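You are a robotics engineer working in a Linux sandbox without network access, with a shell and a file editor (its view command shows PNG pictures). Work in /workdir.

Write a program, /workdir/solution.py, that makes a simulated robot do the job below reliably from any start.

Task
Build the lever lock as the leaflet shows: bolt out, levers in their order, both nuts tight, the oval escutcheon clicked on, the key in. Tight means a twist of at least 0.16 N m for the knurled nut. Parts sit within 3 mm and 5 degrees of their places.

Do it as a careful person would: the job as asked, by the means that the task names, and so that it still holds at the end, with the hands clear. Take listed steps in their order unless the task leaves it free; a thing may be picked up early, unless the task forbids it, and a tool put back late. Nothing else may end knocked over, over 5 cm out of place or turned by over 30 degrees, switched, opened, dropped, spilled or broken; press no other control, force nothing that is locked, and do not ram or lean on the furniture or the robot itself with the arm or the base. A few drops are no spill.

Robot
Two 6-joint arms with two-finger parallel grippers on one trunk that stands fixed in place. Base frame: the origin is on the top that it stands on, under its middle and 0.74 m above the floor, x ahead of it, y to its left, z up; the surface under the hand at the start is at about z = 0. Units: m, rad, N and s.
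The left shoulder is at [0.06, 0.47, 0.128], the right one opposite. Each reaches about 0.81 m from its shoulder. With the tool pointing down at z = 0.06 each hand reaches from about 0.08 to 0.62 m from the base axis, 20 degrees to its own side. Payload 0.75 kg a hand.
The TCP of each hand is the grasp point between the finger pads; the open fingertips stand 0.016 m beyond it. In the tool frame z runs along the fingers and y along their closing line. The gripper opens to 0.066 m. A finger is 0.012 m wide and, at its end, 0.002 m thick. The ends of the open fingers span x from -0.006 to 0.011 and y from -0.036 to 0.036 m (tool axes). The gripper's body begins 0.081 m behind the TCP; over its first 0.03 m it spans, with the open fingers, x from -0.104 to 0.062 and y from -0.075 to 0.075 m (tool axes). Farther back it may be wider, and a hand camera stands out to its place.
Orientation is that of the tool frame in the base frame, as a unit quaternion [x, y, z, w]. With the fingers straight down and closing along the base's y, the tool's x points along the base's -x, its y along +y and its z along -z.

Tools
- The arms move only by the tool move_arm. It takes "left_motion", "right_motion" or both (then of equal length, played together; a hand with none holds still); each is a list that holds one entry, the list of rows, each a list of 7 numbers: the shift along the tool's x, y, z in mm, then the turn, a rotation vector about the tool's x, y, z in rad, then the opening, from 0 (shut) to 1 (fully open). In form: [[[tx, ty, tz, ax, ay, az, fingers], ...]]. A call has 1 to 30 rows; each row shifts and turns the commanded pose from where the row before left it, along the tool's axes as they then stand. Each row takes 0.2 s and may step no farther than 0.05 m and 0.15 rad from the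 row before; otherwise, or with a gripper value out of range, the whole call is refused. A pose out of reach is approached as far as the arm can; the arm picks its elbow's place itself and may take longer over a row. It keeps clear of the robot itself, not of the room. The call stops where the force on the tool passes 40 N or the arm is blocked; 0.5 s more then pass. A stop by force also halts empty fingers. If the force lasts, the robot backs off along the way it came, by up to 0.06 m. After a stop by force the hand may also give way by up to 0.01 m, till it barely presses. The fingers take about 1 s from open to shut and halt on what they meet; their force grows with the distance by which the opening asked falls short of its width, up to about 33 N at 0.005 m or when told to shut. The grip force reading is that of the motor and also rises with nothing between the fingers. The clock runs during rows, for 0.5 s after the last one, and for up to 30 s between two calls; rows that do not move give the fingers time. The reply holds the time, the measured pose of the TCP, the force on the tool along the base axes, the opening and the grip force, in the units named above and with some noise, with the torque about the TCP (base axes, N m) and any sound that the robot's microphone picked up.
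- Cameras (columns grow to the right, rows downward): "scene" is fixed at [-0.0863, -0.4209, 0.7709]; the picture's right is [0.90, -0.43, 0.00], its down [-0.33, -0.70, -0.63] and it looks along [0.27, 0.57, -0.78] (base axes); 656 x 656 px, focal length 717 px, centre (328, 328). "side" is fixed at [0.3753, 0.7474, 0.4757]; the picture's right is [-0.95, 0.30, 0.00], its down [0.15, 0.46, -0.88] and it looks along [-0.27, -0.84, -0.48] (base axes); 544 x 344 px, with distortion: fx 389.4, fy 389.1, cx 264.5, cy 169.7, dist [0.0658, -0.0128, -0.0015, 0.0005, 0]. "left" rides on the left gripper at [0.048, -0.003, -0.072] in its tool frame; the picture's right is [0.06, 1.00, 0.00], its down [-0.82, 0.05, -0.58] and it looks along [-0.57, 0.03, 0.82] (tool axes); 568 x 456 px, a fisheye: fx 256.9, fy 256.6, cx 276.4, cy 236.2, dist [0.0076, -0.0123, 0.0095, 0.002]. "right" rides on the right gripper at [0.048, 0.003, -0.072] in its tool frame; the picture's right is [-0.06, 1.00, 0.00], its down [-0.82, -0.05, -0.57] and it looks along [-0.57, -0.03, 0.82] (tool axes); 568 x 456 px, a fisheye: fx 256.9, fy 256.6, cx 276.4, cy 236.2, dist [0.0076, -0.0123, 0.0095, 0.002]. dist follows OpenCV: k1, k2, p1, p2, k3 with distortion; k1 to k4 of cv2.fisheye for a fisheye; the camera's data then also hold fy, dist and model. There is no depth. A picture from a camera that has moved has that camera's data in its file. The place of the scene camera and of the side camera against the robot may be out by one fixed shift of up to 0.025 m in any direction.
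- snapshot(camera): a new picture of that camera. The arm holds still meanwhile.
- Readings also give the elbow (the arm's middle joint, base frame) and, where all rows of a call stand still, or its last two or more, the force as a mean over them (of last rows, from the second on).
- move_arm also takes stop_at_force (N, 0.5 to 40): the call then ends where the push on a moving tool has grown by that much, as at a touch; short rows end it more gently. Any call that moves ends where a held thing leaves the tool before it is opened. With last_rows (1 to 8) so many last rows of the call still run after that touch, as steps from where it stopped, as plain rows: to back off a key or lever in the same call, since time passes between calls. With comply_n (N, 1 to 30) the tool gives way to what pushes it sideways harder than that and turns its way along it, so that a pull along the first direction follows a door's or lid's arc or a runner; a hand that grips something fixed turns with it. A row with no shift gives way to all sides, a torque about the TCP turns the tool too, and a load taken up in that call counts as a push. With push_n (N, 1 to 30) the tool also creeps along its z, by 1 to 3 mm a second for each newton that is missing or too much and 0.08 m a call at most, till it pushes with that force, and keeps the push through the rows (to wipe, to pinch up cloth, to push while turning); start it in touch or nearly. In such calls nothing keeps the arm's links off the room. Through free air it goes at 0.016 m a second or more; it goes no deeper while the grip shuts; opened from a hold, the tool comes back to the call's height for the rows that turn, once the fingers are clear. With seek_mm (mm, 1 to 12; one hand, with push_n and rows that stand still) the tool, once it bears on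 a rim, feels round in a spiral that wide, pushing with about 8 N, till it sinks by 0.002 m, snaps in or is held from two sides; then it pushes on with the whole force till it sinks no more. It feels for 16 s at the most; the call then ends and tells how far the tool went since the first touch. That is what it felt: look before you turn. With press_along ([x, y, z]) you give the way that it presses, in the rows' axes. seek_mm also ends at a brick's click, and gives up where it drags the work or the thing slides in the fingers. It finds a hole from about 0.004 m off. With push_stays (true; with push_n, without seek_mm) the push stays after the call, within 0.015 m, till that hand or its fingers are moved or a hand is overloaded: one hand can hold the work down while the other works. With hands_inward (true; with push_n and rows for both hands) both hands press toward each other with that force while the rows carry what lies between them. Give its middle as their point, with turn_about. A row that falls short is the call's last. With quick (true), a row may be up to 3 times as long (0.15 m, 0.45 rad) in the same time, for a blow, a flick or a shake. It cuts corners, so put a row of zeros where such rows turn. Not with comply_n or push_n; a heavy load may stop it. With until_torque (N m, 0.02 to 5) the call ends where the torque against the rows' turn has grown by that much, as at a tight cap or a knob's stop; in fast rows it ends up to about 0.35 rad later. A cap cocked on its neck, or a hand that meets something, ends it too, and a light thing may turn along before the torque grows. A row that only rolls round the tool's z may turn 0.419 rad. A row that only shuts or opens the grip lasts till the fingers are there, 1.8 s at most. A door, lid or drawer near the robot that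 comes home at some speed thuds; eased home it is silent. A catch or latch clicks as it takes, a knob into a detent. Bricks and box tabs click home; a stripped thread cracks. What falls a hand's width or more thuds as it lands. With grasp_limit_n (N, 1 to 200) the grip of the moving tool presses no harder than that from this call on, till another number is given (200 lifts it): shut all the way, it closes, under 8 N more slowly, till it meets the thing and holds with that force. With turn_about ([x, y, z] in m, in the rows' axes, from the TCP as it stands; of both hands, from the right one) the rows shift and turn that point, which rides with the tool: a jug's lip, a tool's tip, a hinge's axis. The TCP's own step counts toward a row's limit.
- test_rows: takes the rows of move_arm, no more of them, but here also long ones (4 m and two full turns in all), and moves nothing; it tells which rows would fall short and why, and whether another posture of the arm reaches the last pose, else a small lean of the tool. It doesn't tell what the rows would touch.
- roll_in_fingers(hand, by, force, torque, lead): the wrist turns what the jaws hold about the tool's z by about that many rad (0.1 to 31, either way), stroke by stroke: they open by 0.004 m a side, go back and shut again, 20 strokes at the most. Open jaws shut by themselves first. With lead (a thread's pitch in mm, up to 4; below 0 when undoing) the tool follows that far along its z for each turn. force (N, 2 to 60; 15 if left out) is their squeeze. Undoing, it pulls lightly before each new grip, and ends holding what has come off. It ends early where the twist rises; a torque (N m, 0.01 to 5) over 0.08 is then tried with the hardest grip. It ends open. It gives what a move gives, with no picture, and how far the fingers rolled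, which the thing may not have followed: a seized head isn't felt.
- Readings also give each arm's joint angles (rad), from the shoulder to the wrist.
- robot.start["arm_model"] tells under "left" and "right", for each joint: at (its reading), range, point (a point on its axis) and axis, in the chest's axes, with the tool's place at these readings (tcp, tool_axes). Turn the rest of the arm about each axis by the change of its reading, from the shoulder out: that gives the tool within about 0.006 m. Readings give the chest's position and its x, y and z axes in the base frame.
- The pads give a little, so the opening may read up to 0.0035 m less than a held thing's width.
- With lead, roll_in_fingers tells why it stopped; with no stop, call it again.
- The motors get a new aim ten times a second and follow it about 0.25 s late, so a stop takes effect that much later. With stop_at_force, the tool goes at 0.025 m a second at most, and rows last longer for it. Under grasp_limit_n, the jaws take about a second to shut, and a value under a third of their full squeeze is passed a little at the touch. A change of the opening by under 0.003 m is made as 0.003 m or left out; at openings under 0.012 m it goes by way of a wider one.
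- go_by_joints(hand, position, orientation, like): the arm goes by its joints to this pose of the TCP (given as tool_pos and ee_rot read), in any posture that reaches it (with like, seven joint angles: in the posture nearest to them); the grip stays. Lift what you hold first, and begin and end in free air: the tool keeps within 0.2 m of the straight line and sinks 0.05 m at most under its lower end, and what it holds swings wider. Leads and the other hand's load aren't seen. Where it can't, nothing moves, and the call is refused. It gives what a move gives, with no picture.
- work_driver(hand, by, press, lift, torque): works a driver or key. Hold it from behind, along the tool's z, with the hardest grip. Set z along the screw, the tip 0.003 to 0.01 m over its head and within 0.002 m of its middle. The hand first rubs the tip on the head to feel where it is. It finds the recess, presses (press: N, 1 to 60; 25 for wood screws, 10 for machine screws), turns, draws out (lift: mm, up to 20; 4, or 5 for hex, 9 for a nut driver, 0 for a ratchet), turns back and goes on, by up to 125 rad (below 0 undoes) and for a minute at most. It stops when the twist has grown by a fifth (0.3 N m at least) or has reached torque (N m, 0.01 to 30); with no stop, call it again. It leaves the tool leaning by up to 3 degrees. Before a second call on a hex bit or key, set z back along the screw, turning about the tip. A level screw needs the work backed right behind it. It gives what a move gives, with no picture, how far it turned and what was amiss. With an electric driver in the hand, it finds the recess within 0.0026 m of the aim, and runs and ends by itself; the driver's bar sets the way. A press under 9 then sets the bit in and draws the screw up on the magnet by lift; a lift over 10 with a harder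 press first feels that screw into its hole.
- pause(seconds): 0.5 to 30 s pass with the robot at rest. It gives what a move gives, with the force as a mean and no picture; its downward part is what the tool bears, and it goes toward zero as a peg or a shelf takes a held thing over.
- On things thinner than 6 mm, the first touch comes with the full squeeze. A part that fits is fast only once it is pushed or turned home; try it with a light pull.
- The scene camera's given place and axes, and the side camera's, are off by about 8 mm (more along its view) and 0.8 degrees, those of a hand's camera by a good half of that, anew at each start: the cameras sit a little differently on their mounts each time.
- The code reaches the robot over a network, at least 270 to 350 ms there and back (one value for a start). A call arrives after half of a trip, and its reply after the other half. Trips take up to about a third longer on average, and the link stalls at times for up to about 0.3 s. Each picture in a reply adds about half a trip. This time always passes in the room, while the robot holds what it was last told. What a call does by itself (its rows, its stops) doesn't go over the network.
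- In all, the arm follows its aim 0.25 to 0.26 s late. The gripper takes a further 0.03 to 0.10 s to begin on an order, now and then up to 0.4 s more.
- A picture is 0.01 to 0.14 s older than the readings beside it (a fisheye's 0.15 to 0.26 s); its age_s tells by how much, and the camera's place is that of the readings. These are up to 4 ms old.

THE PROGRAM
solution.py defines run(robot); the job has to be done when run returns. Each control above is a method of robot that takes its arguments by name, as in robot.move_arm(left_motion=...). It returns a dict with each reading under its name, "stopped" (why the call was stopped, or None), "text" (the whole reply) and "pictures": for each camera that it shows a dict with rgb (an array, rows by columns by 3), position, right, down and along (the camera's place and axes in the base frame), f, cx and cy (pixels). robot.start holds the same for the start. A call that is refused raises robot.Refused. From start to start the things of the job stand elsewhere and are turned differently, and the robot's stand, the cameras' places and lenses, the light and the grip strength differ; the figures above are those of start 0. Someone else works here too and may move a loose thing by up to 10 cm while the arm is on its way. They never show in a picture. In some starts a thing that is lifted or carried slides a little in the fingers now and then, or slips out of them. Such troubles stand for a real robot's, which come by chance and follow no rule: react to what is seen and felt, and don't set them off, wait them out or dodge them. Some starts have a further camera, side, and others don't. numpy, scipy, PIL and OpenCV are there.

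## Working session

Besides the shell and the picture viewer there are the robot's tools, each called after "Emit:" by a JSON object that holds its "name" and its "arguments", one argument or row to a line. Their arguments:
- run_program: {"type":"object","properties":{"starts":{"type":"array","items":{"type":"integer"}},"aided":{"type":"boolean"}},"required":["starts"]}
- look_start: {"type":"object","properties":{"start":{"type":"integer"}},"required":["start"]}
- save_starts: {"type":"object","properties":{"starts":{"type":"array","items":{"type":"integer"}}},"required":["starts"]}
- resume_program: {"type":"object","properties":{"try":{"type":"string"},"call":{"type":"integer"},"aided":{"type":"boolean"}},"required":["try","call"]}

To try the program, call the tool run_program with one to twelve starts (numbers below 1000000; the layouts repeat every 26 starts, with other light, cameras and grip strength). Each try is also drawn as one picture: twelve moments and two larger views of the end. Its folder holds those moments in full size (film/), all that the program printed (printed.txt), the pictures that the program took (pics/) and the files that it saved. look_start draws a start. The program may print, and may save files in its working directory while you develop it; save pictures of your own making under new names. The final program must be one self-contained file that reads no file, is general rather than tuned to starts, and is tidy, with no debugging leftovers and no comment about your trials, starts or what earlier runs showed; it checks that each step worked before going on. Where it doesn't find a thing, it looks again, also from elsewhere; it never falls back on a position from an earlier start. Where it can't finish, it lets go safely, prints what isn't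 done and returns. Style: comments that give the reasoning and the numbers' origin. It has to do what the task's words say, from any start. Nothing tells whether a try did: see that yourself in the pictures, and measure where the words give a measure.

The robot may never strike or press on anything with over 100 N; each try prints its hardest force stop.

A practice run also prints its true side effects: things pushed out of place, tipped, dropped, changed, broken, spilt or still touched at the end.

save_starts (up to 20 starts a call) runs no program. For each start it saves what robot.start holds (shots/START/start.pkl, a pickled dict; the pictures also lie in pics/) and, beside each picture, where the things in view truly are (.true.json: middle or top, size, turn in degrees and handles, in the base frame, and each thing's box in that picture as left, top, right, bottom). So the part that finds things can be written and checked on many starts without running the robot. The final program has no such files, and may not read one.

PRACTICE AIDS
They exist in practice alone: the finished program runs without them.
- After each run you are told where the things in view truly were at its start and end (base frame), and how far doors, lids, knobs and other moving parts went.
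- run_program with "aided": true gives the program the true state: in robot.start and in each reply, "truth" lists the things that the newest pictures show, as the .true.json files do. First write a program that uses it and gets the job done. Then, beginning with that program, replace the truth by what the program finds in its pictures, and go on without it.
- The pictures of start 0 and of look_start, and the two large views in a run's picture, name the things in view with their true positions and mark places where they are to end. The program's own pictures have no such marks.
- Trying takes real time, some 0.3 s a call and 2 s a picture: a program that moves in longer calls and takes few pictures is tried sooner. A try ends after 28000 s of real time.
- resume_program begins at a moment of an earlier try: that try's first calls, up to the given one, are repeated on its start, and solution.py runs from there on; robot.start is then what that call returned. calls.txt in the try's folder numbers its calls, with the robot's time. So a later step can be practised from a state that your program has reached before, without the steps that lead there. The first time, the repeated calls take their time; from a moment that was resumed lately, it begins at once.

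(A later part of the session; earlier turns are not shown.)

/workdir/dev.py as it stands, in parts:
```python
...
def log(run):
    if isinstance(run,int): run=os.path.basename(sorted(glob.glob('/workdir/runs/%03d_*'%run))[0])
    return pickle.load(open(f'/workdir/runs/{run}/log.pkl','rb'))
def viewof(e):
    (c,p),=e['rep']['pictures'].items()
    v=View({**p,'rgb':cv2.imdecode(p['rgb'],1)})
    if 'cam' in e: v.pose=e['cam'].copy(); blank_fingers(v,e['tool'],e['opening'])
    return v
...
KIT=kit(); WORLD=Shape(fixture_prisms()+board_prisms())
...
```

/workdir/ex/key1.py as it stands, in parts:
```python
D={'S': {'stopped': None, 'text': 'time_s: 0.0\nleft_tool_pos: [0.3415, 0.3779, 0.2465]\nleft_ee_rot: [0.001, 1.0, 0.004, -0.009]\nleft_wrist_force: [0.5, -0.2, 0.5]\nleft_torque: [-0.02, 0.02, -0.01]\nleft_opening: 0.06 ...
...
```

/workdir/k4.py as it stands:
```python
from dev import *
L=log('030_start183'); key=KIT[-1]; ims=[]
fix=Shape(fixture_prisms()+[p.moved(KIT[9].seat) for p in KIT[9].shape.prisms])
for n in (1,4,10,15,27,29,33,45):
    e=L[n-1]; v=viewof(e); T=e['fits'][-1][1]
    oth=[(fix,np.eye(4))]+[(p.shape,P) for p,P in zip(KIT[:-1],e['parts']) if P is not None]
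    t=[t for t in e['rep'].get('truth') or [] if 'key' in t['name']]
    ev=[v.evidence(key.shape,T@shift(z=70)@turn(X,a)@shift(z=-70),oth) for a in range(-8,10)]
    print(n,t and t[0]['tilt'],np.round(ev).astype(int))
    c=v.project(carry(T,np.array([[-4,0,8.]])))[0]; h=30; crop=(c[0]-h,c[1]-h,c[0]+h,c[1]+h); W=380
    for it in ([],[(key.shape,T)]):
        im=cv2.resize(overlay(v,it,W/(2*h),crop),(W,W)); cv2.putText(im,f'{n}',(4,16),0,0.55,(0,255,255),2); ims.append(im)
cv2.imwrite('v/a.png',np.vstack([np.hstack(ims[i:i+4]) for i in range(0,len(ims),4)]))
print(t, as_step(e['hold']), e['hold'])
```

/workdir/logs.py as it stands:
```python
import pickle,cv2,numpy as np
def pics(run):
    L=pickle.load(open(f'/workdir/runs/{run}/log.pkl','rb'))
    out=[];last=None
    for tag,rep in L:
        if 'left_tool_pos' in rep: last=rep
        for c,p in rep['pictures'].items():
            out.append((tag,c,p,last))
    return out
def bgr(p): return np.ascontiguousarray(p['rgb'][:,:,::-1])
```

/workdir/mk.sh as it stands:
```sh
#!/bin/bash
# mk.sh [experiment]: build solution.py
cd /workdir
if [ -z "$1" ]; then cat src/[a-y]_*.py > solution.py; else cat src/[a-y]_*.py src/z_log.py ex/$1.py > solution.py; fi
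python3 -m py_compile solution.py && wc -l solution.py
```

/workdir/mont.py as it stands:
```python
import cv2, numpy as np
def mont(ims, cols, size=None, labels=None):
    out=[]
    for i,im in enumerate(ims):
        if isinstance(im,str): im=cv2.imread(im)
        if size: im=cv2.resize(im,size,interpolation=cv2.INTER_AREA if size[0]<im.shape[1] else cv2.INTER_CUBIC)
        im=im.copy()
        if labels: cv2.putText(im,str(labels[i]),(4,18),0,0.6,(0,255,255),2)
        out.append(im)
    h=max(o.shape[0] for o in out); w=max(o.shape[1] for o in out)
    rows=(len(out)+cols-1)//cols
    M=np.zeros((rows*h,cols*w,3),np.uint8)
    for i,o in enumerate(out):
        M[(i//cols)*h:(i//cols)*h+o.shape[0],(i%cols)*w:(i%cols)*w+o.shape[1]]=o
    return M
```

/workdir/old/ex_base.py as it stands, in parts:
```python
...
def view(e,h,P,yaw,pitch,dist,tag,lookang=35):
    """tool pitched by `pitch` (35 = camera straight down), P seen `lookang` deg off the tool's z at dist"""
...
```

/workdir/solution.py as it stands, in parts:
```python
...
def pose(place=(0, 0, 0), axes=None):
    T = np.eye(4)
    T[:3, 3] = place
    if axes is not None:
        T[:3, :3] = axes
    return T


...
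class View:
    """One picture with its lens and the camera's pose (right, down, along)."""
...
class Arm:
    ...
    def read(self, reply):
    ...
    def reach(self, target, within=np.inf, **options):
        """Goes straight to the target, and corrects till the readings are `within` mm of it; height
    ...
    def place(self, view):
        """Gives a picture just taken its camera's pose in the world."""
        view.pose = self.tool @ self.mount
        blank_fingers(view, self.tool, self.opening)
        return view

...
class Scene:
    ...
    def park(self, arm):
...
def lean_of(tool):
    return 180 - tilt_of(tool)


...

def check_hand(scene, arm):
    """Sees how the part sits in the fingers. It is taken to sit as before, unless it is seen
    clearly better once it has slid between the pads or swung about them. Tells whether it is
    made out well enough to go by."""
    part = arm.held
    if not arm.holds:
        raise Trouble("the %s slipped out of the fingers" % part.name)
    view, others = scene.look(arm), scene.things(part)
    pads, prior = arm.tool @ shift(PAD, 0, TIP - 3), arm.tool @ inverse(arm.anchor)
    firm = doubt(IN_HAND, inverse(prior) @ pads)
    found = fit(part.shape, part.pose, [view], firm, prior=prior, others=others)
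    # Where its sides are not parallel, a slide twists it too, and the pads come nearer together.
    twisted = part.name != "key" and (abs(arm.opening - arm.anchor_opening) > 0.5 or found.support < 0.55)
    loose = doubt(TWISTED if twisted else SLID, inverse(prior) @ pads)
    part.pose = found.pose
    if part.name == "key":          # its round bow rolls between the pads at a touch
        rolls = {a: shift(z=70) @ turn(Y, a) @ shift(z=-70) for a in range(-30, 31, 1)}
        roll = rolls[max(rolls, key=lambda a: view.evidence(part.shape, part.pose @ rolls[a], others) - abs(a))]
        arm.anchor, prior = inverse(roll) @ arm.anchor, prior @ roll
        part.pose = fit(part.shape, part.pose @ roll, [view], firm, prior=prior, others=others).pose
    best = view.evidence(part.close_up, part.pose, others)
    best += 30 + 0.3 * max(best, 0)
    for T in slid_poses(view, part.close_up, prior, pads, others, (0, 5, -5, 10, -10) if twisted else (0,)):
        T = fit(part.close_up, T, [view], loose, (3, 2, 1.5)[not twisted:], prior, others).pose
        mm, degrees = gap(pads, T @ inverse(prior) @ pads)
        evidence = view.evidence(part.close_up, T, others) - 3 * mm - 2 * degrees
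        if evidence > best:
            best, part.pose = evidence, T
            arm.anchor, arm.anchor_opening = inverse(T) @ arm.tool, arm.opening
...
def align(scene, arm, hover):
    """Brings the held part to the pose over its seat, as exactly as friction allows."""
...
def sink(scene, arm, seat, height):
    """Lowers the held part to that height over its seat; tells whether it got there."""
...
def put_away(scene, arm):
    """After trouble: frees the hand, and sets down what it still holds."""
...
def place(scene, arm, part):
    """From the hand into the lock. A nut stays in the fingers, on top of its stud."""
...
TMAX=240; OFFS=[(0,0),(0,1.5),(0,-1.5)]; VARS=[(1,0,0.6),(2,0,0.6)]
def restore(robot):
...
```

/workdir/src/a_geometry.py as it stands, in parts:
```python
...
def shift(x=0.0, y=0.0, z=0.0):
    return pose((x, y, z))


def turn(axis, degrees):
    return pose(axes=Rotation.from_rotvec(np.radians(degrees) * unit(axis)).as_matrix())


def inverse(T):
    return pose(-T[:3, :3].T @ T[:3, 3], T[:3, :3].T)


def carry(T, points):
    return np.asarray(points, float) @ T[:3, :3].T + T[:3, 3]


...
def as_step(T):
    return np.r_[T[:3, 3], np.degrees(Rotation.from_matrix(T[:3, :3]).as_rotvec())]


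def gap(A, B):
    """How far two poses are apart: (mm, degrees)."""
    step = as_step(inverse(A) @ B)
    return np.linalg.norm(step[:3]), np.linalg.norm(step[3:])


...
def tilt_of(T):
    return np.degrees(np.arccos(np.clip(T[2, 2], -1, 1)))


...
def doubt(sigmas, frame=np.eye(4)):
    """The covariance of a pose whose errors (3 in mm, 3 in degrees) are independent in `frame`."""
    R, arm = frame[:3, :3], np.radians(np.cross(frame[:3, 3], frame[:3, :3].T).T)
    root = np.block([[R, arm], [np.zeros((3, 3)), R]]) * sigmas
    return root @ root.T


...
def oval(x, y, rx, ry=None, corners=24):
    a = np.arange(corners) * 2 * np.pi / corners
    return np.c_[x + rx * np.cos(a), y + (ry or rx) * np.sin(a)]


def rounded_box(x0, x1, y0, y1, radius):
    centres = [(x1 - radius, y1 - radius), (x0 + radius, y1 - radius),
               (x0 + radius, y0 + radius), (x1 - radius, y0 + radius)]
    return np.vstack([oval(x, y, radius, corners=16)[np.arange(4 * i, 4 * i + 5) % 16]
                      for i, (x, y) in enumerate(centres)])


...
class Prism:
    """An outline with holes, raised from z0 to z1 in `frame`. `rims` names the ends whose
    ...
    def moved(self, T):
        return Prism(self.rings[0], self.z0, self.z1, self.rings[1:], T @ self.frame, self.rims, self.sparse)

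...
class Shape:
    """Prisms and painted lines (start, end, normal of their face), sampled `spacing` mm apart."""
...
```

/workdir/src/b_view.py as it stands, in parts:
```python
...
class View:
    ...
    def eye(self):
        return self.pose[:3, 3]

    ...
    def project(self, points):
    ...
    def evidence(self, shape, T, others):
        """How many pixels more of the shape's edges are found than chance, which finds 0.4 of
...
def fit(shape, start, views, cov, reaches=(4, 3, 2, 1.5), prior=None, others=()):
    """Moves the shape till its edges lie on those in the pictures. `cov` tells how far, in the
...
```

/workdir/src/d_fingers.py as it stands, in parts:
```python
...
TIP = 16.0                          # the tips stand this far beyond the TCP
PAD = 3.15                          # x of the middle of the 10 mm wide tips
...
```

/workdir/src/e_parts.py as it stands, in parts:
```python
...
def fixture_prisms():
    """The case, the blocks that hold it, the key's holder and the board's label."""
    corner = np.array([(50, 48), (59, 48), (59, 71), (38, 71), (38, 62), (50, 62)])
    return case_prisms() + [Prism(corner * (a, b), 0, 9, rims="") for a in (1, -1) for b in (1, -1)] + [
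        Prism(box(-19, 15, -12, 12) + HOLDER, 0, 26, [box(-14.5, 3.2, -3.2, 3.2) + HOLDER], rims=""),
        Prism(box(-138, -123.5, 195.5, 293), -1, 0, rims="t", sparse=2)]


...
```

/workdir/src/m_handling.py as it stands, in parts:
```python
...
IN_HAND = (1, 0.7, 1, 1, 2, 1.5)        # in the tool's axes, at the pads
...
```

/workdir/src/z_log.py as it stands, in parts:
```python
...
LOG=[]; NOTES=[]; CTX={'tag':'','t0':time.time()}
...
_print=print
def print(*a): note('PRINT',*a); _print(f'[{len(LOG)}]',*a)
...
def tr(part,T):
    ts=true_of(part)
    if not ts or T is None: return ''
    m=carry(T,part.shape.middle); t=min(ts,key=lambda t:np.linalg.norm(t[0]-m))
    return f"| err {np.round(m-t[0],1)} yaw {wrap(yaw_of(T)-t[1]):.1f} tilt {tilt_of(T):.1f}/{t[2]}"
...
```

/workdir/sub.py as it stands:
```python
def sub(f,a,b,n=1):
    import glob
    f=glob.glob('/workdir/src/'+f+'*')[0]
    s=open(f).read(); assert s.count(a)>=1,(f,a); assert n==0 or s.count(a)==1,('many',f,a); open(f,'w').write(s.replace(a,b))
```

View /workdir/v/a.png

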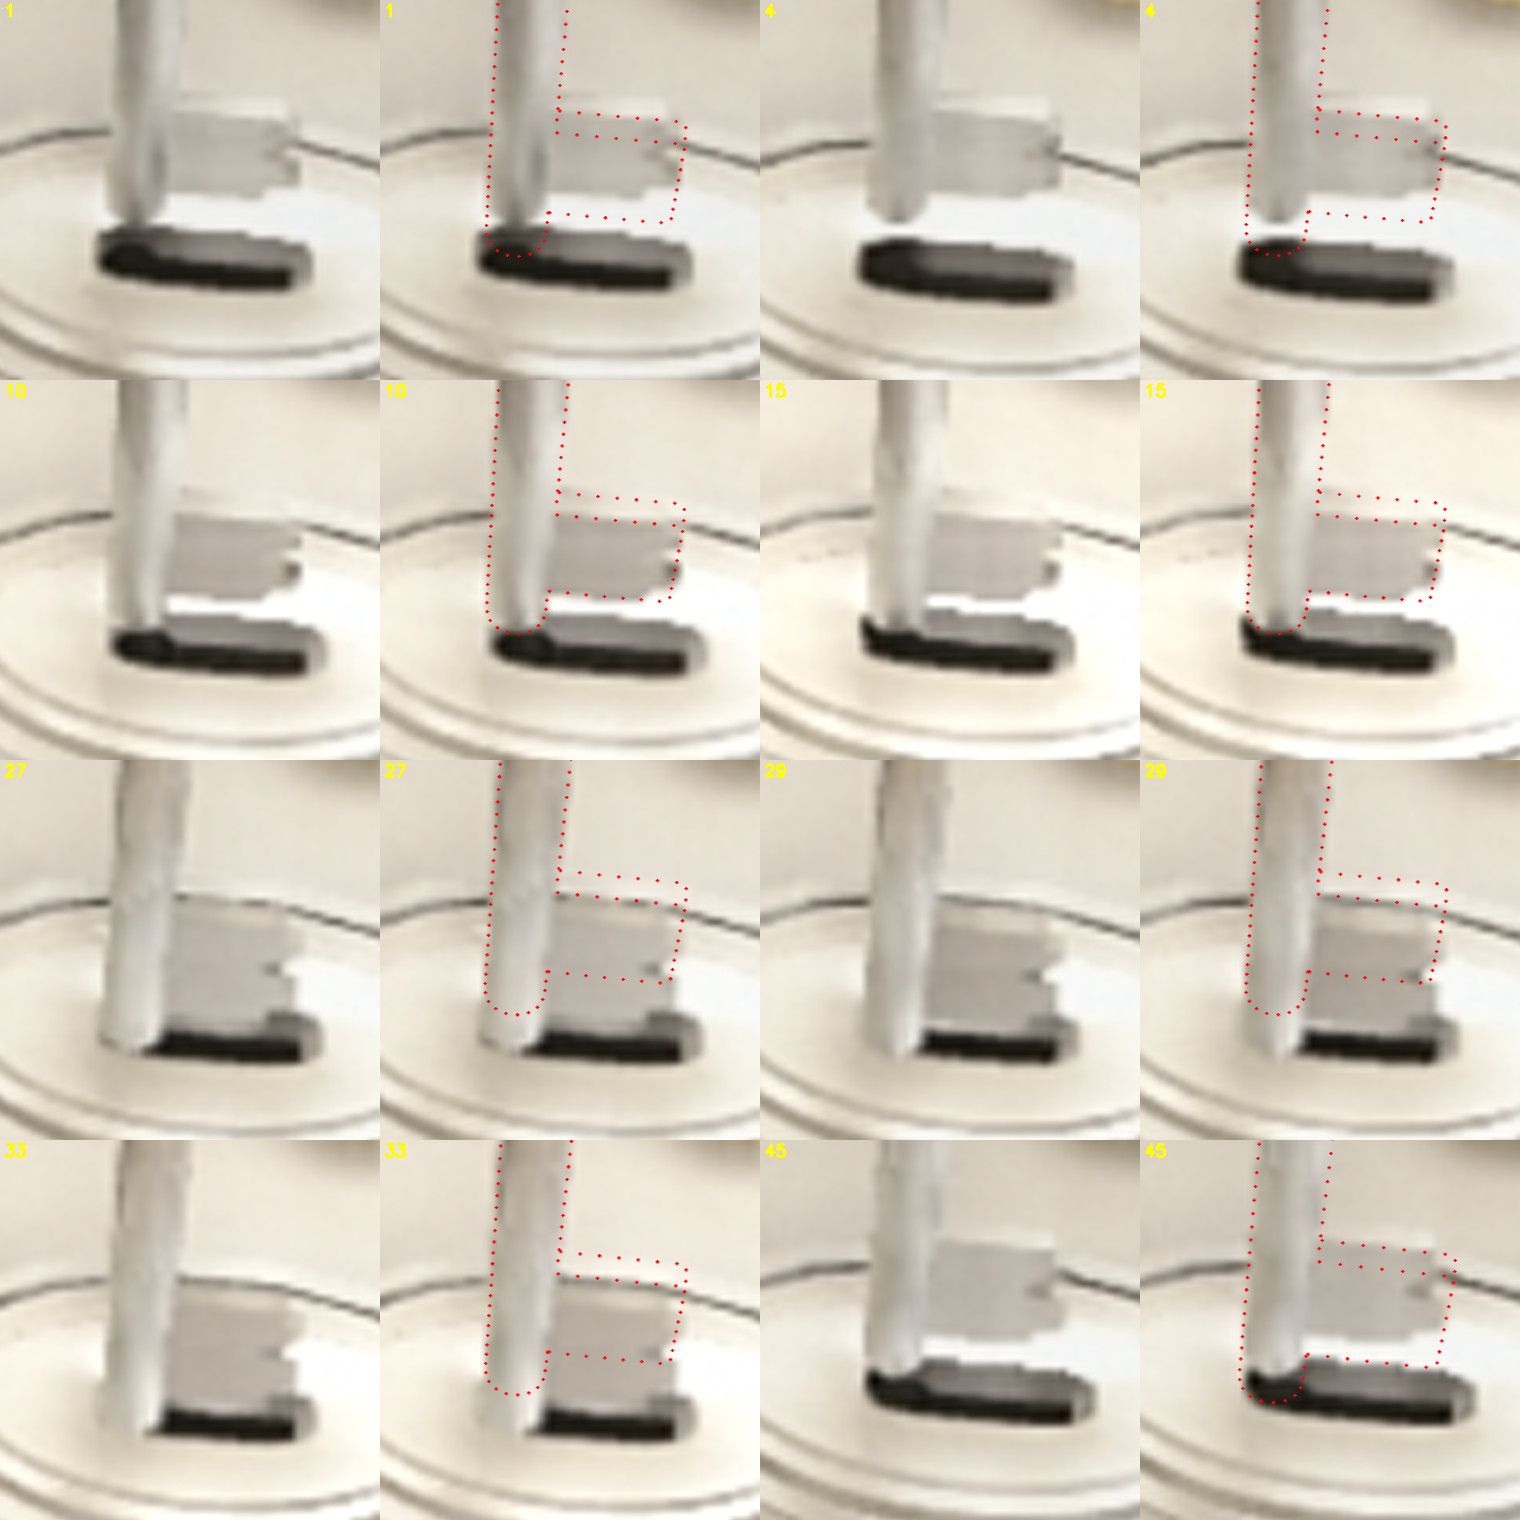

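```bash
cd /workdir && cat > k5.py <<'E'
from dev import *
import time
key=KIT[-1]; fix=Shape(fixture_prisms()+[p.moved(KIT[9].seat) for p in KIT[9].shape.prisms]); C=[]
for r in ['030_start183','024_start91','024_start103','023_start75','026_start142','026_start143','027_start161','027_start173','026_start130','026_start131','026_start138','026_start141','027_start155','027_start163']:
    for n,e in enumerate(log(r),1):
        if e.get('hold') is None or not e.get('fits') or e['fits'][-1][0]!=13: continue
        T=e['fits'][-1][1]; s=as_step(inverse(key.seat)@T)
        t=[t for t in e['rep'].get('truth') or [] if 'key' in t['name']]
        if t and np.hypot(*s[:2])<8 and 15<s[2]<55:
            C.append((r,n,{k:e[k] for k in ('rep','cam','tool','opening','parts')},T,t[0]['tilt'],s[2]))
pickle.dump(C,open('keys.pkl','wb')); print(len(C))
E
cat > k6.py <<'E'
from dev import *
import time
from multiprocessing import Pool
key=KIT[-1]; fix=Shape(fixture_prisms()+[p.moved(KIT[9].seat) for p in KIT[9].shape.prisms]); C=pickle.load(open('keys.pkl','rb'))
def sw(a): return shift(z=70)@turn(X,a)@shift(z=-70)
def one(c):
    r,n,e,T,tt,z=c; v=viewof(e)
    oth=[(fix,np.eye(4))]+[(p.shape,P) for p,P in zip(KIT[:-1],e['parts']) if P is not None]
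    pads=e['tool']@shift(PAD,0,TIP-3); firm=doubt(IN_HAND,inverse(T)@pads)
    A=np.arange(-10,10.1,0.5); ev=np.array([v.evidence(key.shape,T@sw(a),oth) for a in A])
    out=[T]
    for pen,sm in ((1,0),(2,0),(1,1.5),(1,2.5)):
        s=ev if not sm else cv2.GaussianBlur(ev[None],(0,0),sm)[0]
        a=A[(s-pen*np.abs(A)).argmax()]; out.append(fit(key.shape,T@sw(a),[v],firm,others=oth).pose)
    F=[fit(key.shape,T@sw(a),[v],firm,(3,2,1.5),others=oth).pose for a in (0,2,-2,4,-4,6,-6)]
    E=np.array([v.evidence(key.shape,P,oth) for P in F]); G=np.array([gap(T,P)[1] for P in F])
    for pen in (1,3): out.append(F[(E-pen*G).argmax()])
    return out
if __name__=='__main__':
    t=time.time(); R=Pool(2).map(one,C); pickle.dump(R,open('keys_r.pkl','wb'))
    tt=np.array([c[4] for c in C]); z=np.array([c[5] for c in C]); D=np.array([[tilt_of(P) for P in o] for o in R])-tt[:,None]
    for name,m in (('above',z>33.5),('in',z<=33.5)):
        print(name,m.sum(),'rms',np.sqrt((D[m]**2).mean(0)),'>2',(np.abs(D[m])>2).sum(0))
    for c,d in zip(C,D):
        if np.abs(d).max()>2.2: print(c[0],c[1],c[4],round(c[5]),np.round(d,1))
    print(time.time()-t)
E
timeout 60 python3 k5.py && OMP_NUM_THREADS=1 timeout 150 python3 k6.py | cut -c1-130
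```

```text
200
above 150 rms [2.42 1.41 1.48 1.59 1.45 1.26 1.15] >2 [39 11 12 12 11 16 13]
in 50 rms [0.99 0.95 0.78 0.87 0.82 1.18 0.89] >2 [2 3 1 2 2 5 2]
030_start183 4 3 41 [-2.9 -0.5 -0.7 -0.9 -1.1  0.3 -0.7]
030_start183 25 4 35 [-3.4 -0.4 -0.4 -0.9 -0.9  0.3 -2.3]
030_start183 27 4 39 [-3.5 -1.1 -1.1 -1.  -1.  -1.1 -1.1]
030_start183 29 4 39 [-3.2 -0.8 -0.8 -0.8 -0.8 -0.7 -0.7]
030_start183 33 5 41 [-4.6 -1.7 -1.7 -1.7 -1.7 -1.4 -1.4]
030_start183 35 6 35 [-5.3 -0.9 -0.9 -0.9 -0.9 -1.1 -1.1]
030_start183 39 7 36 [-2.3 -1.7 -1.7 -1.7 -1.5 -2.2 -2.2]
024_start91 752 3 35 [-1.9 -0.7 -0.7 -0.7 -0.7  2.2 -2.4]
024_start91 754 4 41 [-3.2 -1.3 -1.3 -1.3 -1.3 -1.3 -1.3]
024_start91 769 4 41 [-3.6 -0.7 -0.7 -0.8 -1.  -0.7 -0.7]
024_start91 771 6 35 [-5.5 -0.7 -4.2 -4.2 -4.1 -0.7 -0.7]
024_start91 773 6 40 [-4.2 -0.7 -0.7 -0.7 -0.9  0.4  0.4]
024_start91 778 4 40 [-3.4  0.1  0.1 -0.1 -0.5  0.1  0.1]
024_start91 780 5 40 [-4.1 -1.4 -1.4 -1.4 -1.5 -1.3 -1.3]
024_start91 785 6 41 [-5.6 -4.  -4.  -4.  -2.7 -1.3 -1.3]
024_start91 788 6 40 [-5.8 -4.3 -4.3 -4.3 -4.2 -1.3 -1.3]
024_start91 790 6 35 [-5.7 -4.4 -4.4 -4.4 -4.3 -1.3 -1.3]
024_start91 792 6 40 [-5.3 -1.4 -1.4 -1.4 -1.5 -1.3 -1.3]
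024_start91 794 5 41 [-4.3 -1.1 -1.1 -1.1 -1.1 -1.1 -1.1]
024_start91 796 6 36 [-4.9 -2.7 -4.  -3.9 -3.3 -2.7 -2.7]
024_start91 811 3 41 [-1.7 -1.3 -1.3 -1.3 -1.4  4.   4. ]
024_start91 816 2 41 [-1.5 -1.5 -1.5 -1.5 -1.5  2.5  2.5]
024_start91 821 2 41 [-1.7 -0.6 -0.6 -0.6  1.1  2.3  2.3]
024_start91 824 2 39 [-1.9 -1.8 -1.8 -1.7 -0.2  3.5 -1.8]
024_start91 826 2 42 [-1.6 -1.6 -1.6 -1.6 -1.6  2.6 -1.6]
024_start91 836 7 45 [-6.9 -2.  -2.  -2.  -2.1 -2.1 -2.1]
024_start91 838 7 41 [-6.7 -2.1 -2.1 -5.6 -5.6 -0.9 -2.2]
024_start91 840 8 36 [-7.8 -7.8 -7.8 -7.8 -6.6 -1.7 -1.7]
024_start91 842 8 40 [-6.6 -6.7 -6.7 -6.6 -3.8 -2.  -2. ]
024_start91 844 8 42 [-7.3 -2.1 -2.1 -4.9 -4.8 -2.2 -2.2]
024_start91 983 0 31 [0.9 1.  1.  1.  1.  2.4 1. ]
024_start91 989 4 41 [-1.7 -1.4 -1.4 -1.4 -1.4  3.7  3.7]
024_start91 1006 4 35 [-2.4 -1.7 -1.7 -1.7 -0.6  1.4 -1.8]
024_start103 756 5 41 [-3.4 -1.1 -1.1 -1.1 -1.2 -0.8 -0.8]
024_start103 759 4 40 [-3.7 -1.6 -1.6 -1.6 -1.6 -1.6 -1.6]
024_start103 761 4 32 [-3.5 -1.6 -1.6 -1.6 -1.6  1.5  1.5]
024_start103 763 4 40 [-3.2 -1.3 -1.3 -1.3 -1.3  2.  -1.3]
024_start103 767 3 40 [-2.7 -1.  -1.  -1.  -1.1 -1.  -1. ]
024_start103 771 3 40 [-2.4 -0.8 -0.8 -0.9 -1.  -0.5 -0.5]
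024_start103 774 4 40 [-3.7 -1.3 -1.3 -1.4 -1.5  1.6  1.6]
024_start103 778 3 40 [-1.9 -0.7 -0.7 -0.9 -1.5  2.4 -0.7]
024_start103 780 5 41 [-4.8 -0.6 -0.6 -1.8 -1.3 -0.7 -0.7]
024_start103 782 5 32 [-3.8 -3.2 -3.2 -3.2 -1.6 -1.4 -1.4]
024_start103 784 5 39 [-3.6 -0.9 -0.9 -0.9 -0.9  1.7 -1.1]
024_start103 792 5 40 [-3.9 -0.7 -0.7 -0.7 -0.7 -0.4 -0.4]
024_start103 811 4 39 [-2.3 -0.  -0.  -0.  -0.  -0.  -0. ]
023_start75 600 3 43 [-2.2  0.   0.  -0.  -0.   0.2  0.2]
027_start173 613 3 50 [-2.4  0.2  0.2  0.2 -0.   0.4 -0.1]
026_start130 690 2 46 [-0.5  2.2  2.2  2.2  2.1  2.   2. ]
026_start130 707 1 41 [-0.3  0.4  0.4  0.4  0.4  5.1  0.5]
026_start130 711 1 21 [0.4 2.9 0.3 2.9 2.8 2.9 0.2]
026_start131 577 1 21 [-0.7 -0.6 -0.6 -0.6  0.8  4.1  0.9]
027_start163 745 1 39 [-0.9 -0.8 -0.8  2.2  1.5  2.3 -0.8]
027_start163 747 0 30 [0.2 2.3 0.6 0.2 2.1 2.3 2.3]
027_start163 749 0 21 [0.5 0.5 0.5 0.5 0.1 2.7 2.7]
105.5154640674591
```

```bash
cd /workdir && cp -r src old/src_028 && python3 - <<'E'
from sub import sub
sub('m_','''def check_hand(scene, arm):
''','''def about_bow(axis, degrees):
    return shift(z=70) @ turn(axis, degrees) @ shift(z=-70)


def turned_key(view, shape, T, prior, cov, others):
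    """The key's round bow rolls between the pads and swings about them at a touch, and each degree
    moves its tip by 1.2 mm. A swing shows only in the bit and the tip, whose faint edges a fit
    takes for the keyhole's, so several are tried. Gives the pose, and the turn away from `prior`."""
    angle = max(range(-30, 31), key=lambda a: view.evidence(shape, T @ about_bow(Y, a), others) - abs(a))
    roll = about_bow(Y, angle)
    rolled = fit(shape, T @ roll, [view], cov, prior=prior @ roll, others=others).pose
    swung = max((fit(shape, rolled @ about_bow(X, a), [view], cov, (3, 2, 1.5), others=others).pose for a in range(-6, 7, 2)),
                key=lambda S: view.evidence(shape, S, others) - 3 * gap(rolled, S)[1])
    return swung, roll @ about_bow(X, as_step(inverse(prior @ roll) @ swung)[3])


def check_hand(scene, arm):
''')
sub('m_','''    if part.name == "key":          # its round bow rolls between the pads at a touch
        rolls = {a: shift(z=70) @ turn(Y, a) @ shift(z=-70) for a in range(-30, 31, 1)}
        roll = rolls[max(rolls, key=lambda a: view.evidence(part.shape, part.pose @ rolls[a], others) - abs(a))]
        arm.anchor, prior = inverse(roll) @ arm.anchor, prior @ roll
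        part.pose = fit(part.shape, part.pose @ roll, [view], firm, prior=prior, others=others).pose
''','''    if part.name == "key":
        part.pose, turned = turned_key(view, part.shape, part.pose, prior, firm, others)
        arm.anchor, prior = inverse(turned) @ arm.anchor, prior @ turned
''')
E
sed -i 's/del CTX\[.fits.\]\[:-20\]/del CTX["fits"][:-80]/' src/z_log.py
sed -n '/^def restore/,/^    return sc,a,key/p' ex/k_body.txt > ex/k_restore.txt
cat > ex/k_body2.txt <<'E'
def work(robot):
    CTX['budget']=BUDGET
    sc,arm,key=restore(robot); seat=key.seat; hover=shift(z=40)@seat
    check_hand(sc,arm); t0=time.time()
    for off in OFFS:
        if time.time()-t0>TMAX: break
        align(sc,arm,hover)
        ok=sink(sc,arm,shift(*off)@seat,30)
        print('IN' if ok else 'NO',off,f'lean {lean_of(arm.hold):.0f}',as_step(inverse(seat)@key.pose),tr(key,key.pose),int(time.time()-t0))
        arm.reach(shift(z=hover[2, 3] - key.pose[2, 3]) @ arm.tool, 3, stride=6); check_hand(sc,arm)
    if FINISH:
        place(sc,arm,key)
        for a in sc.arms: put_away(sc,a); sc.park(a)
        print('done')
E
(cat ex/k_state.txt; echo "TMAX=100; BUDGET=190; FINISH=False; OFFS=[(0,3),(0,0),(0,0),(0,0)]"; cat ex/k_restore.txt ex/k_body2.txt) > ex/key2.py; ./mk.sh key2
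timeout 100 python3 - <<'E'
# offline: run the new check_hand over the logged pictures of the last resume
import pickle
exec(open('/workdir/solution.py').read())
L=pickle.load(open('/workdir/runs/028_start183/log.pkl','rb')); M=pickle.load(open('/workdir/runs/030_start183/log.pkl','rb'))
class R: start=L[639]['rep']
sc,a,key=restore(R); LOG.append({}); CTX['truth']=None
for n,e in enumerate(M,1):
    if e['kind']!='snapshot': a.read(e['rep']); continue
    p=e['rep']['pictures']['left']; a.snapshot=lambda p=p: View({**p,'rgb':cv2.imdecode(p['rgb'],1)})
    t=time.time(); check_hand(sc,a); tt=[t_ for t_ in e['rep']['truth'] if 'key' in t_['name']][0]
    _print(n,as_step(inverse(key.seat)@key.pose),'true tilt',tt['tilt'],'%.1fs'%(time.time()-t))
E
```

```text
2471 solution.py
1 [ 0.05 -2.65 39.97 -2.84 -0.19 -0.14] true tilt 2 2.8s
4 [ 0.36 -3.48 40.89 -3.17 -0.35  0.18] true tilt 3 3.0s
6 [ 0.52 -0.72 30.43 -0.88 -0.13  0.53] true tilt 2 3.4s
8 [-0.87 -2.25 40.59 -2.02  0.04  0.87] true tilt 2 2.8s
10 [ 1.23 -0.56 39.64 -0.61 -0.04 -0.26] true tilt 0 2.7s
15 [ 0.3   0.26 40.25 -0.21 -0.02  0.08] true tilt 0 2.3s
17 [-0.2  -0.1  35.2   0.78  0.16  0.2 ] true tilt 2 3.1s
21 [ 1.62  0.17 34.92  2.57 -0.56  0.22] true tilt 3 3.4s
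25 [ 1.17  1.52 34.78  3.24 -0.63 -0.5 ] true tilt 4 3.5s
27 [ 0.63  1.5  38.74  3.09 -0.47 -0.33] true tilt 4 3.4s
29 [ 0.43  3.38 39.25  3.45 -0.09  0.36] true tilt 4 3.5s
33 [ 0.27  3.88 41.3   3.56 -0.32 -0.15] true tilt 5 3.4s
35 [ 1.78  3.14 35.09  4.93 -0.3   0.49] true tilt 6 3.4s
39 [ 1.99  4.73 35.13  5.68 -0.35  0.07] true tilt 7 3.5s
43 [ 0.64 -2.7  29.73 -0.77 -0.6   0.07] true tilt 1 3.2s
45 [ 1.25 -1.53 38.23 -0.54 -0.78 -0.2 ] true tilt 1 2.8s
```

Emit:
{"name": "resume_program", "arguments": {
  "try": "028_start183",
  "call": 640,
  "aided": true
}}

```text
start 183: the program ran to its end; ended at 2184 s after 24 calls; force stops 0; side effects: ll key is still touched; picture: runs/031_start183/film.png
truly, at the start (base frame, m): lock bolt middle [0.356, 0.212, 0.018], turned 92.0 degrees; red-tipped lever middle [0.277, 0.226, 0.023], turned -90.0 degrees; white-tipped lever middle [0.13, 0.226, 0.023], turned -90.0 degrees; blue-tipped lever middle [0.204, 0.331, 0.023], turned -90.0 degrees; black-tipped lever middle [0.276, 0.331, 0.023], turned -90.0 degrees; green-tipped lever middle [0.13, 0.331, 0.023], turned -90.0 degrees; purple-tipped lever middle [0.203, 0.226, 0.023], turned -90.0 degrees; spring comb middle [0.357, 0.13, 0.011], turned 152.0 degrees; ward block middle [0.119, 0.042, 0.02], turned 111.0 degrees; lock cap middle [0.206, -0.07, 0.019], turned -90.0 degrees; six-lever key middle [0.133, -0.17, 0.054], turned -90.0 degrees; knurled nut middle [0.328, -0.169, 0.019], turned 53.0 degrees; knurled nut middle [0.382, -0.149, 0.007], turned 12.0 degrees; oval escutcheon middle [0.105, -0.055, 0.024], turned 0.0 degrees; lock leaflet middle [0.509, 0.165, 0.133], turned -83.0 degrees; lever lock case middle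 [0.211, 0.08, 0.03], turned -90.0 degrees
truly, at the end (base frame, m): lock bolt middle [0.232, 0.098, 0.028], turned -90.0 degrees; purple-tipped lever middle [0.23, 0.073, 0.031], turned -90.0 degrees; lock cap middle [0.21, 0.081, 0.042], turned -91.0 degrees; six-lever key middle [0.199, 0.091, 0.096], turned -91.0 degrees; knurled nut middle [0.176, 0.033, 0.044], turned -78.0 degrees; knurled nut middle [0.252, 0.129, 0.044], turned -28.0 degrees; oval escutcheon middle [0.194, 0.089, 0.05], turned 90.0 degrees; lever lock case middle [0.211, 0.081, 0.03], turned -90.0 degrees; lock kit board middle [0.205, 0.08, 0.019], turned -90.0 degrees; lock leaflet middle [0.509, 0.165, 0.133], turned -83.0 degrees
[12] IN (0, 3) lean 30 [-0.86  2.83 31.32  0.02  0.09 -0.19] | err [ 1.2 -0.2 -1.7] yaw -0.2 tilt 0.1/3 45
[22] NO (0, 0) lean 29 [-0.17  3.4  31.69  2.88 -0.05  0.06] | err [ 0.8  0.3 -1.4] yaw 0.1 tilt 2.9/0 107
calls 24 secs 130 MB 156
```

```bash
cd /workdir; sed 's/  */ /g' runs/031_start183/notes.txt | grep -v world | cut -c1-165; sed -i "s/^L=log('030_start183')/L=log(sys.argv[1])/; s/^for n in (1,4,10,15,27,29,33,45):/for n in [i+1 for i,e in enumerate(L) if 'cam' in e][-8:]:/; /^print(t, as_step/d" k4.py; sed -i 's/^cv2.imwrite/while len(ims)%4: ims.append(ims[0]*0)\ncv2.imwrite/' k4.py; python3 k4.py 031_start183
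```

```text
[1] hand key 0.55 n167 SLID d [ 0.1 -0.07 -0.24 -0.26 -0.05 -0.22] seat [-0.22 0.69 40. 0.15 0.13 -0.31] | err [ 0.9 -0.4 -1. ] yaw 0.7 tilt 0.2/2
[2] move 0.5 miss [ 0.83 -0.53 2.19] 0.37deg F [0.4, -1.1, -0.7] open 26.8
[3] move 2.4 miss [-1.34 1.13 -1.1 ] 0.45deg F [-1.2, 3.0, -1.4] open 26.8
[4] move 2.1 miss [ 0.66 -1.12 0.58] 0.38deg F [0.8, -1.3, -0.2] open 26.8
[5] move 1.4 miss [-0.83 0.56 -0.88] 0.20deg F [-1.0, -0.5, -1.2] open 26.8
[6] hand key 0.57 n168 SLID d [ 0.14 0.03 -0.19 -0.05 -0.46 -0.33] seat [-1.06 0.87 39.23 0.47 0.08 -0.32] | err [ 1. -0.5 -1.8] yaw -0.3 tilt 0.5/2
[7] move 1.2 miss [ 0.29 -1.07 0.84] 0.33deg F [2.2, -2.1, 0.2] open 26.8
[8] move 1.4 miss [-0.9 -0.29 -0.22] 0.22deg F [-1.2, -0.2, -0.8] open 26.8
[9] move 1.0 miss [ 0.03 0.43 -0.73] 0.28deg F [-1.1, 0.2, -1.0] open 26.8
[10] hand key 0.57 n167 SLID d [-0.07 0.07 0.14 0.26 0.35 0.3 ] seat [-0.14 0.05 39.51 -0.34 0.13 0.49] | err [ 1. -0.7 -1.5] yaw 0.5 tilt 0.4/3
[11] move 9.8 miss [-0.61 -0.55 1.47] 0.27deg F [-0.7, 0.1, -0.3] open 26.8
[12] hand key 0.59 n159 SLID d [-0.03 -0.04 -0.02 -0.04 -0.18 0.03] seat [-0.86 2.83 31.32 0.02 0.09 -0.19] | err [ 1.2 -0.2 -1.7] yaw -0.2 tilt 0.1/3
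[12] PRINT IN (0, 3) lean 30 [-0.86 2.83 31.32 0.02 0.09 -0.19] | err [ 1.2 -0.2 -1.7] yaw -0.2 tilt 0.1/3 45
[13] move 8.7 miss [ 0.3 0.88 -0.41] 0.25deg F [1.3, 0.3, 0.0] open 26.8
[14] hand key 0.61 n166 SLID d [-0.2 0.05 0.18 0.09 0.85 -0.03] seat [ 0.08 2.35 39.93 -0.98 -0.23 0.02] | err [ 0.9 0.1 -1.1] yaw 0.0 tilt 1.0/4
[15] move 3.8 miss [-0.9 1.71 -1.14] 0.55deg F [-0.5, 1.3, -0.6] open 26.8
[16] move 2.2 miss [ 1.73 -0.11 0.62] 0.27deg F [0.1, -0.6, -0.9] open 26.8
[17] move 1.8 miss [-0.49 0.16 1.13] 0.20deg F [0.8, -0.2, -0.3] open 26.8
[18] hand key 0.60 n163 SLID d [-0.74 0. 0.21 0.06 2.73 -0.09] seat [-0.3 -3.28 41.05 -2.88 -0.19 0.14] | err [ 0.6 -2.2 -1. ] yaw 0.1 tilt 2.9/3
[19] move 1.4 miss [-0.35 0.25 -0.08] 0.30deg F [0.2, -0.1, -1.0] open 26.8
[20] hand key 0.62 n162 SLID d [-0.24 -0.09 0.01 -0.12 0.32 0.02] seat [-0.66 0.28 39.82 -0.25 0.27 0.2 ] | err [ 0.5 -1.5 -1.2] yaw 0.2 tilt 0.4/0
[21] move 9.8 miss [-0.26 -0.42 1.27] 0.12deg F [-0.3, 0.8, -0.4] open 26.8
[22] hand key 0.59 n157 SLID d [ 0.46 0.02 0.14 0.09 -2.95 0.21] seat [-0.17 3.4 31.69 2.88 -0.05 0.06] | err [ 0.8 0.3 -1.4] yaw 0.1 tilt 2.9/0
[22] PRINT NO (0, 0) lean 29 [-0.17 3.4 31.69 2.88 -0.05 0.06] | err [ 0.8 0.3 -1.4] yaw 0.1 tilt 2.9/0 107
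[23] move 8.3 miss [-1.07 0.86 -2.13] 0.50deg F [-0.2, 1.6, -2.2] open 26.8
[24] hand key 0.63 n162 SLID d [-0.48 0.01 -0.11 -0.18 3.04 -0.56] seat [-1.59 0.5 37.79 0.16 0.06 -0.63] | err [ 0.5 -1.6 -1.2] yaw 0.4 tilt 0.2/0
6 2 [-37 -12  14  38  59  91  87  89  99  91  62  41  36  10  10   9 -13 -12]
10 3 [-28  -4  15  34  47  76  98  86  99  86  82  51  33  36  13  19  18  -1]
12 3 [ -6  39  53  70  76  88  92  99 104  78  61  41  32  10  11  13 -10  18]
14 4 [-25   7  30  46  56  97 100  92 116  94  68  63  37  20  30  11   1  11]
18 3 [-70 -54 -43 -15  15  37  51  77 106  96 100  92  68  62  48  17  16  11]
20 0 [-78 -62 -61 -41  -7  20  54  83 115  93 101  93  86  68  47  49  27   9]
22 0 [ -3  12  46  54  77  92  80  93 102  83  74  63  46  33  41  11  12  20]
24 0 [-75 -68 -62 -31  12  45  80 105 121  87  96  92  67  60  55  31   9  13]
```

View /workdir/v/a.png

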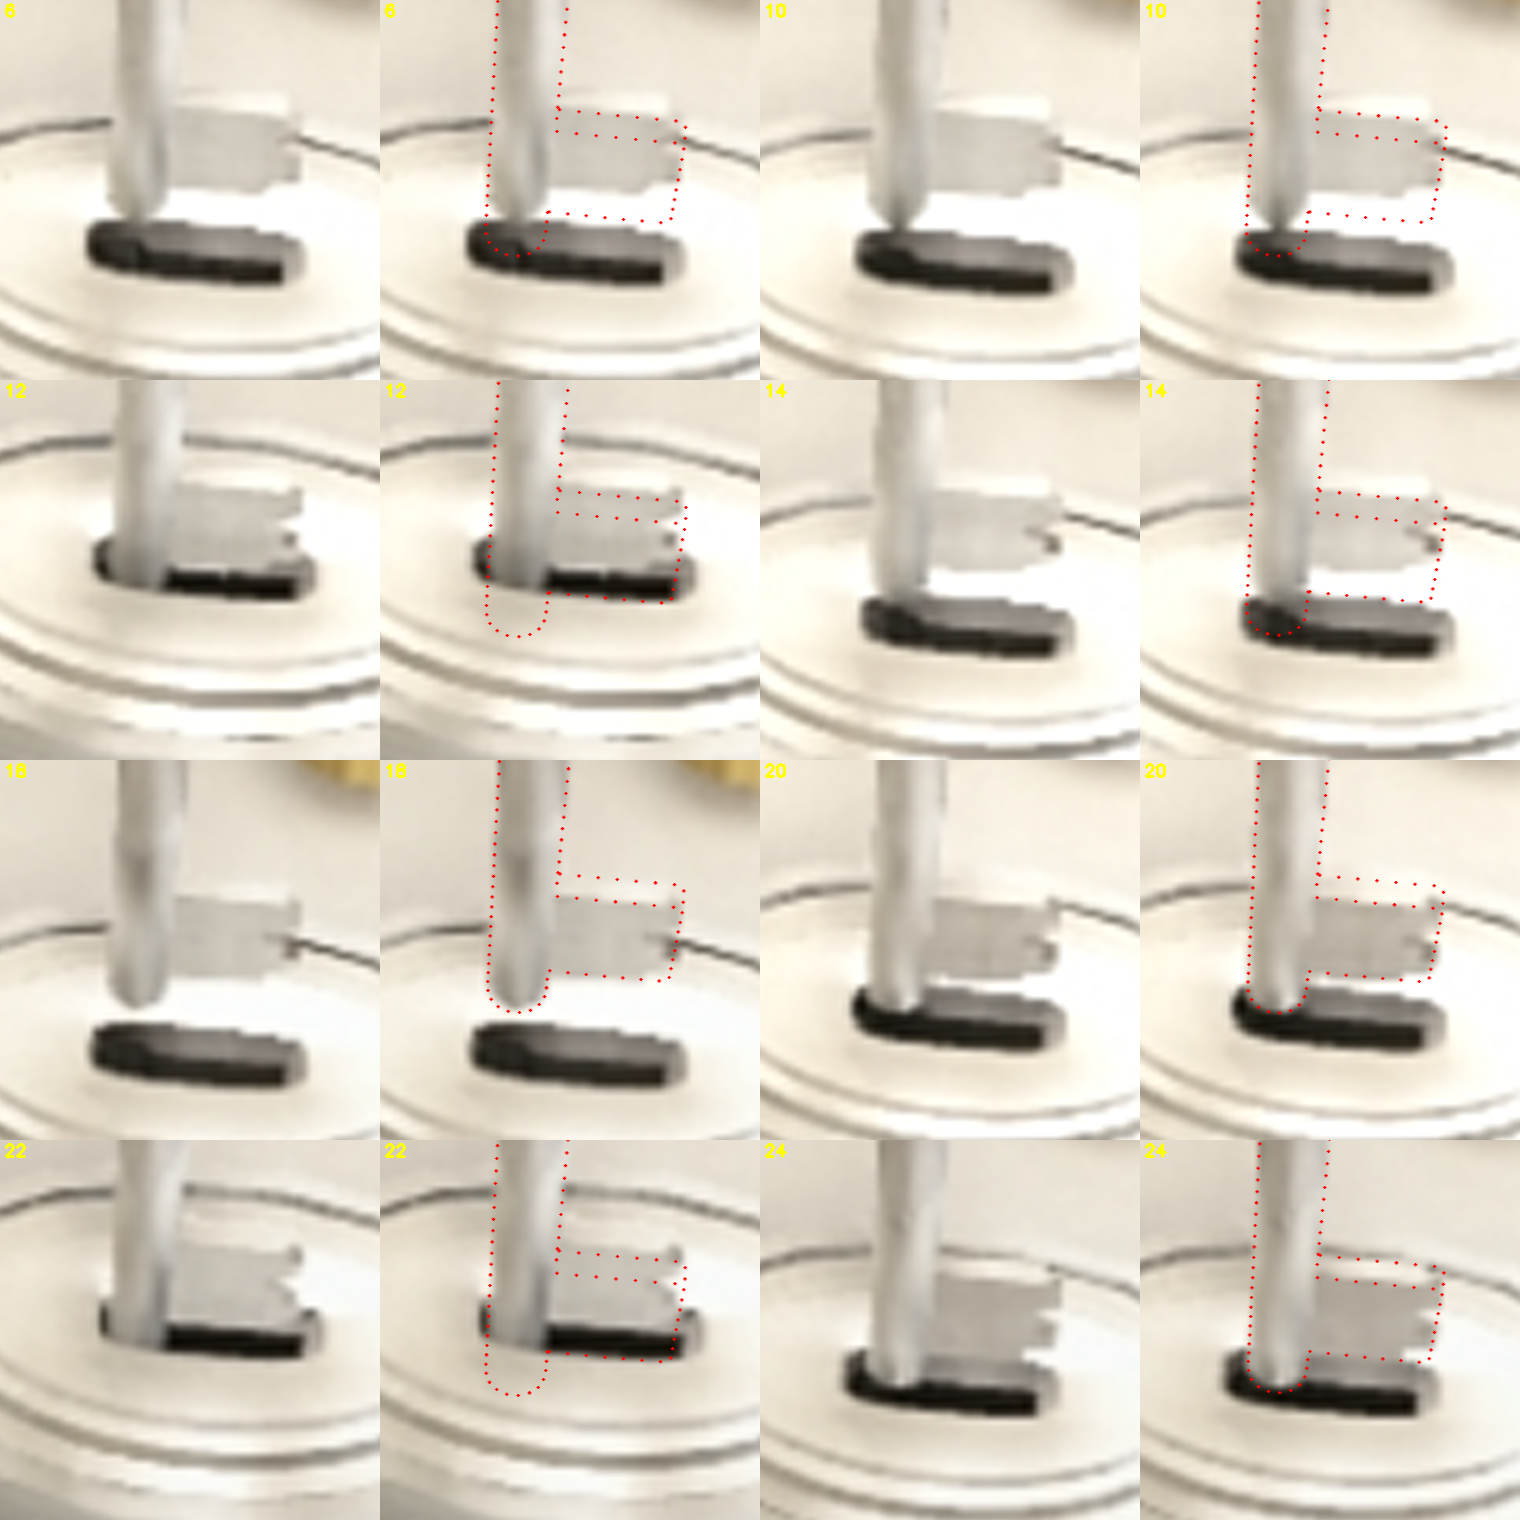

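```bash
cd /workdir && grep -n "def blank_fingers" -A12 src/d_fingers.py; grep -n "def is_free" -A6 src/b_view.py; grep -n "close_up" src/e_parts.py; sed -i "s/for r in \['030_start183'/for r in ['031_start183','030_start183'/; s/15<s\[2\]<55/33.5<s[2]<55/" k5.py; cat > k7.py <<'E'
from dev import *
import time
from multiprocessing import Pool
key=KIT[-1]; esc=KIT[-2]; fix=Shape(fixture_prisms()+[p.moved(KIT[9].seat) for p in KIT[9].shape.prisms]); C=pickle.load(open('keys.pkl','rb'))
blade=Shape([Prism(oval(0,0,2.65,corners=16),0,17,rims="bs"),key.shape.prisms[2]],spacing=1.0)
ring=rounded_box(-10.6,10.6,-4,4,3); ring=carry(esc.seat,np.c_[ring,np.full(len(ring),3.5)])
def one(c):
    r,n,e,T,tt,z=c; v=viewof(e); m=viewof(e)
    cv2.fillConvexPoly(m.free,np.round(m.project(ring)).astype(np.int32),0)
    oth=[(fix,np.eye(4))]+[(p.shape,P) for p,P in zip(KIT[:-1],e['parts']) if P is not None]
    pads=e['tool']@shift(PAD,0,TIP-3); firm=doubt(IN_HAND,inverse(T)@pads); out=[]
    for w in (v,m):
        F=[fit(key.shape,T@about_bow(X,a),[w],firm,(3,2,1.5),others=oth).pose for a in range(-6,7,2)]
        out.append([(tilt_of(P),gap(T,P)[1],w.evidence(key.shape,P,oth),w.evidence(blade,P,oth)) for P in F])
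    return out
if __name__=='__main__':
    R=np.array(Pool(2).map(one,C)); tt=np.array([c[4] for c in C]); pickle.dump((R,tt),open('keys_r.pkl','wb'))
    print(len(C),'old',np.sqrt(np.mean([(tilt_of(c[3])-c[4])**2 for c in C])),'best possible',np.sqrt((((R[...,0]-tt[:,None,None])**2).min(2)).mean(0)))
    for m in (0,1):
        for wf,wb in ((1,0),(0,1),(0,2),(1,1),(0.5,1.5),(1,2)):
            row=[]
            for pen in (0.5,1,2,3,5):
                k=(wf*R[:,m,:,2]+wb*R[:,m,:,3]-pen*R[:,m,:,1]).argmax(1); d=R[np.arange(len(C)),m,k,0]-tt
                row.append('%.2f/%d'%(np.sqrt((d**2).mean()),(np.abs(d)>2).sum()))
            print('mask',m,wf,wb,*row)
E
timeout 60 python3 k5.py && OMP_NUM_THREADS=1 timeout 170 python3 k7.py
```

```text
80:def blank_fingers(view, tool, opening, margin=2):
81-    """Marks what the fingers cover in a hand picture as not to be seen."""
82-    covered = np.zeros_like(view.free)
83-    for piece in FINGER_PIECES:
84-        for points in both_fingers(along_all_edges(piece), opening):
85-            pixels = view.project(carry(tool, points)).astype(np.float32)
86-            cv2.fillConvexPoly(covered, np.round(16 * cv2.convexHull(pixels)).astype(np.int32), 1, shift=4)
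87-    view.free[cv2.dilate(covered, cv2.getStructuringElement(cv2.MORPH_ELLIPSE, (2 * margin + 1,) * 2)) > 0] = 0
88-
89-
90-def find_fingers(view, tool, opening):
91-    """Where the tool truly is for this camera, from the outline of its dark, open fingers."""
92-    lines = [(a, b, -side * Y) for edge in FINGER_EDGES
63:    def is_free(self, pixels):
64-        return self.sample(self.free, pixels, cv2.INTER_NEAREST) > 0
65-
66-    def edge_maps(self, spread):
67-        """Edge strength (0 to 255) in eight directions, each widened by `spread` pixels."""
68-        if spread not in self.maps:
69-            level = self.smoothed.mean(2) + 40
86:        self.close_up = shape       # its shape with all that shows while it is in the hand
151:    part.close_up = Shape(body, outline + stripes, 1.5)
157
157 old 2.3930516936703734 best possible [0.51 0.55]
mask 0 1 0 1.24/16 1.26/17 1.20/16 1.19/15 1.22/16
mask 0 0 1 1.04/11 1.02/9 0.99/9 1.34/14 1.69/20
mask 0 0 2 1.04/11 1.04/11 1.02/9 1.01/9 1.14/11
mask 0 1 1 1.21/15 1.14/14 1.12/13 1.03/10 1.01/9
mask 0 0.5 1.5 1.03/10 1.06/11 1.04/10 1.01/9 1.00/8
mask 0 1 2 1.07/12 1.07/12 1.07/12 1.05/11 1.00/8
mask 1 1 0 1.20/13 1.22/14 1.25/16 1.33/20 1.48/26
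mask 1 0 1 1.15/13 1.15/13 1.35/19 1.71/23 1.94/31
mask 1 0 2 1.24/15 1.15/13 1.15/13 1.28/17 1.47/22
mask 1 1 1 1.07/11 1.07/11 1.12/13 1.18/15 1.33/18
mask 1 0.5 1.5 1.09/11 1.12/12 1.12/13 1.11/13 1.37/21
mask 1 1 2 1.10/12 1.09/11 1.10/11 1.11/13 1.18/15
```

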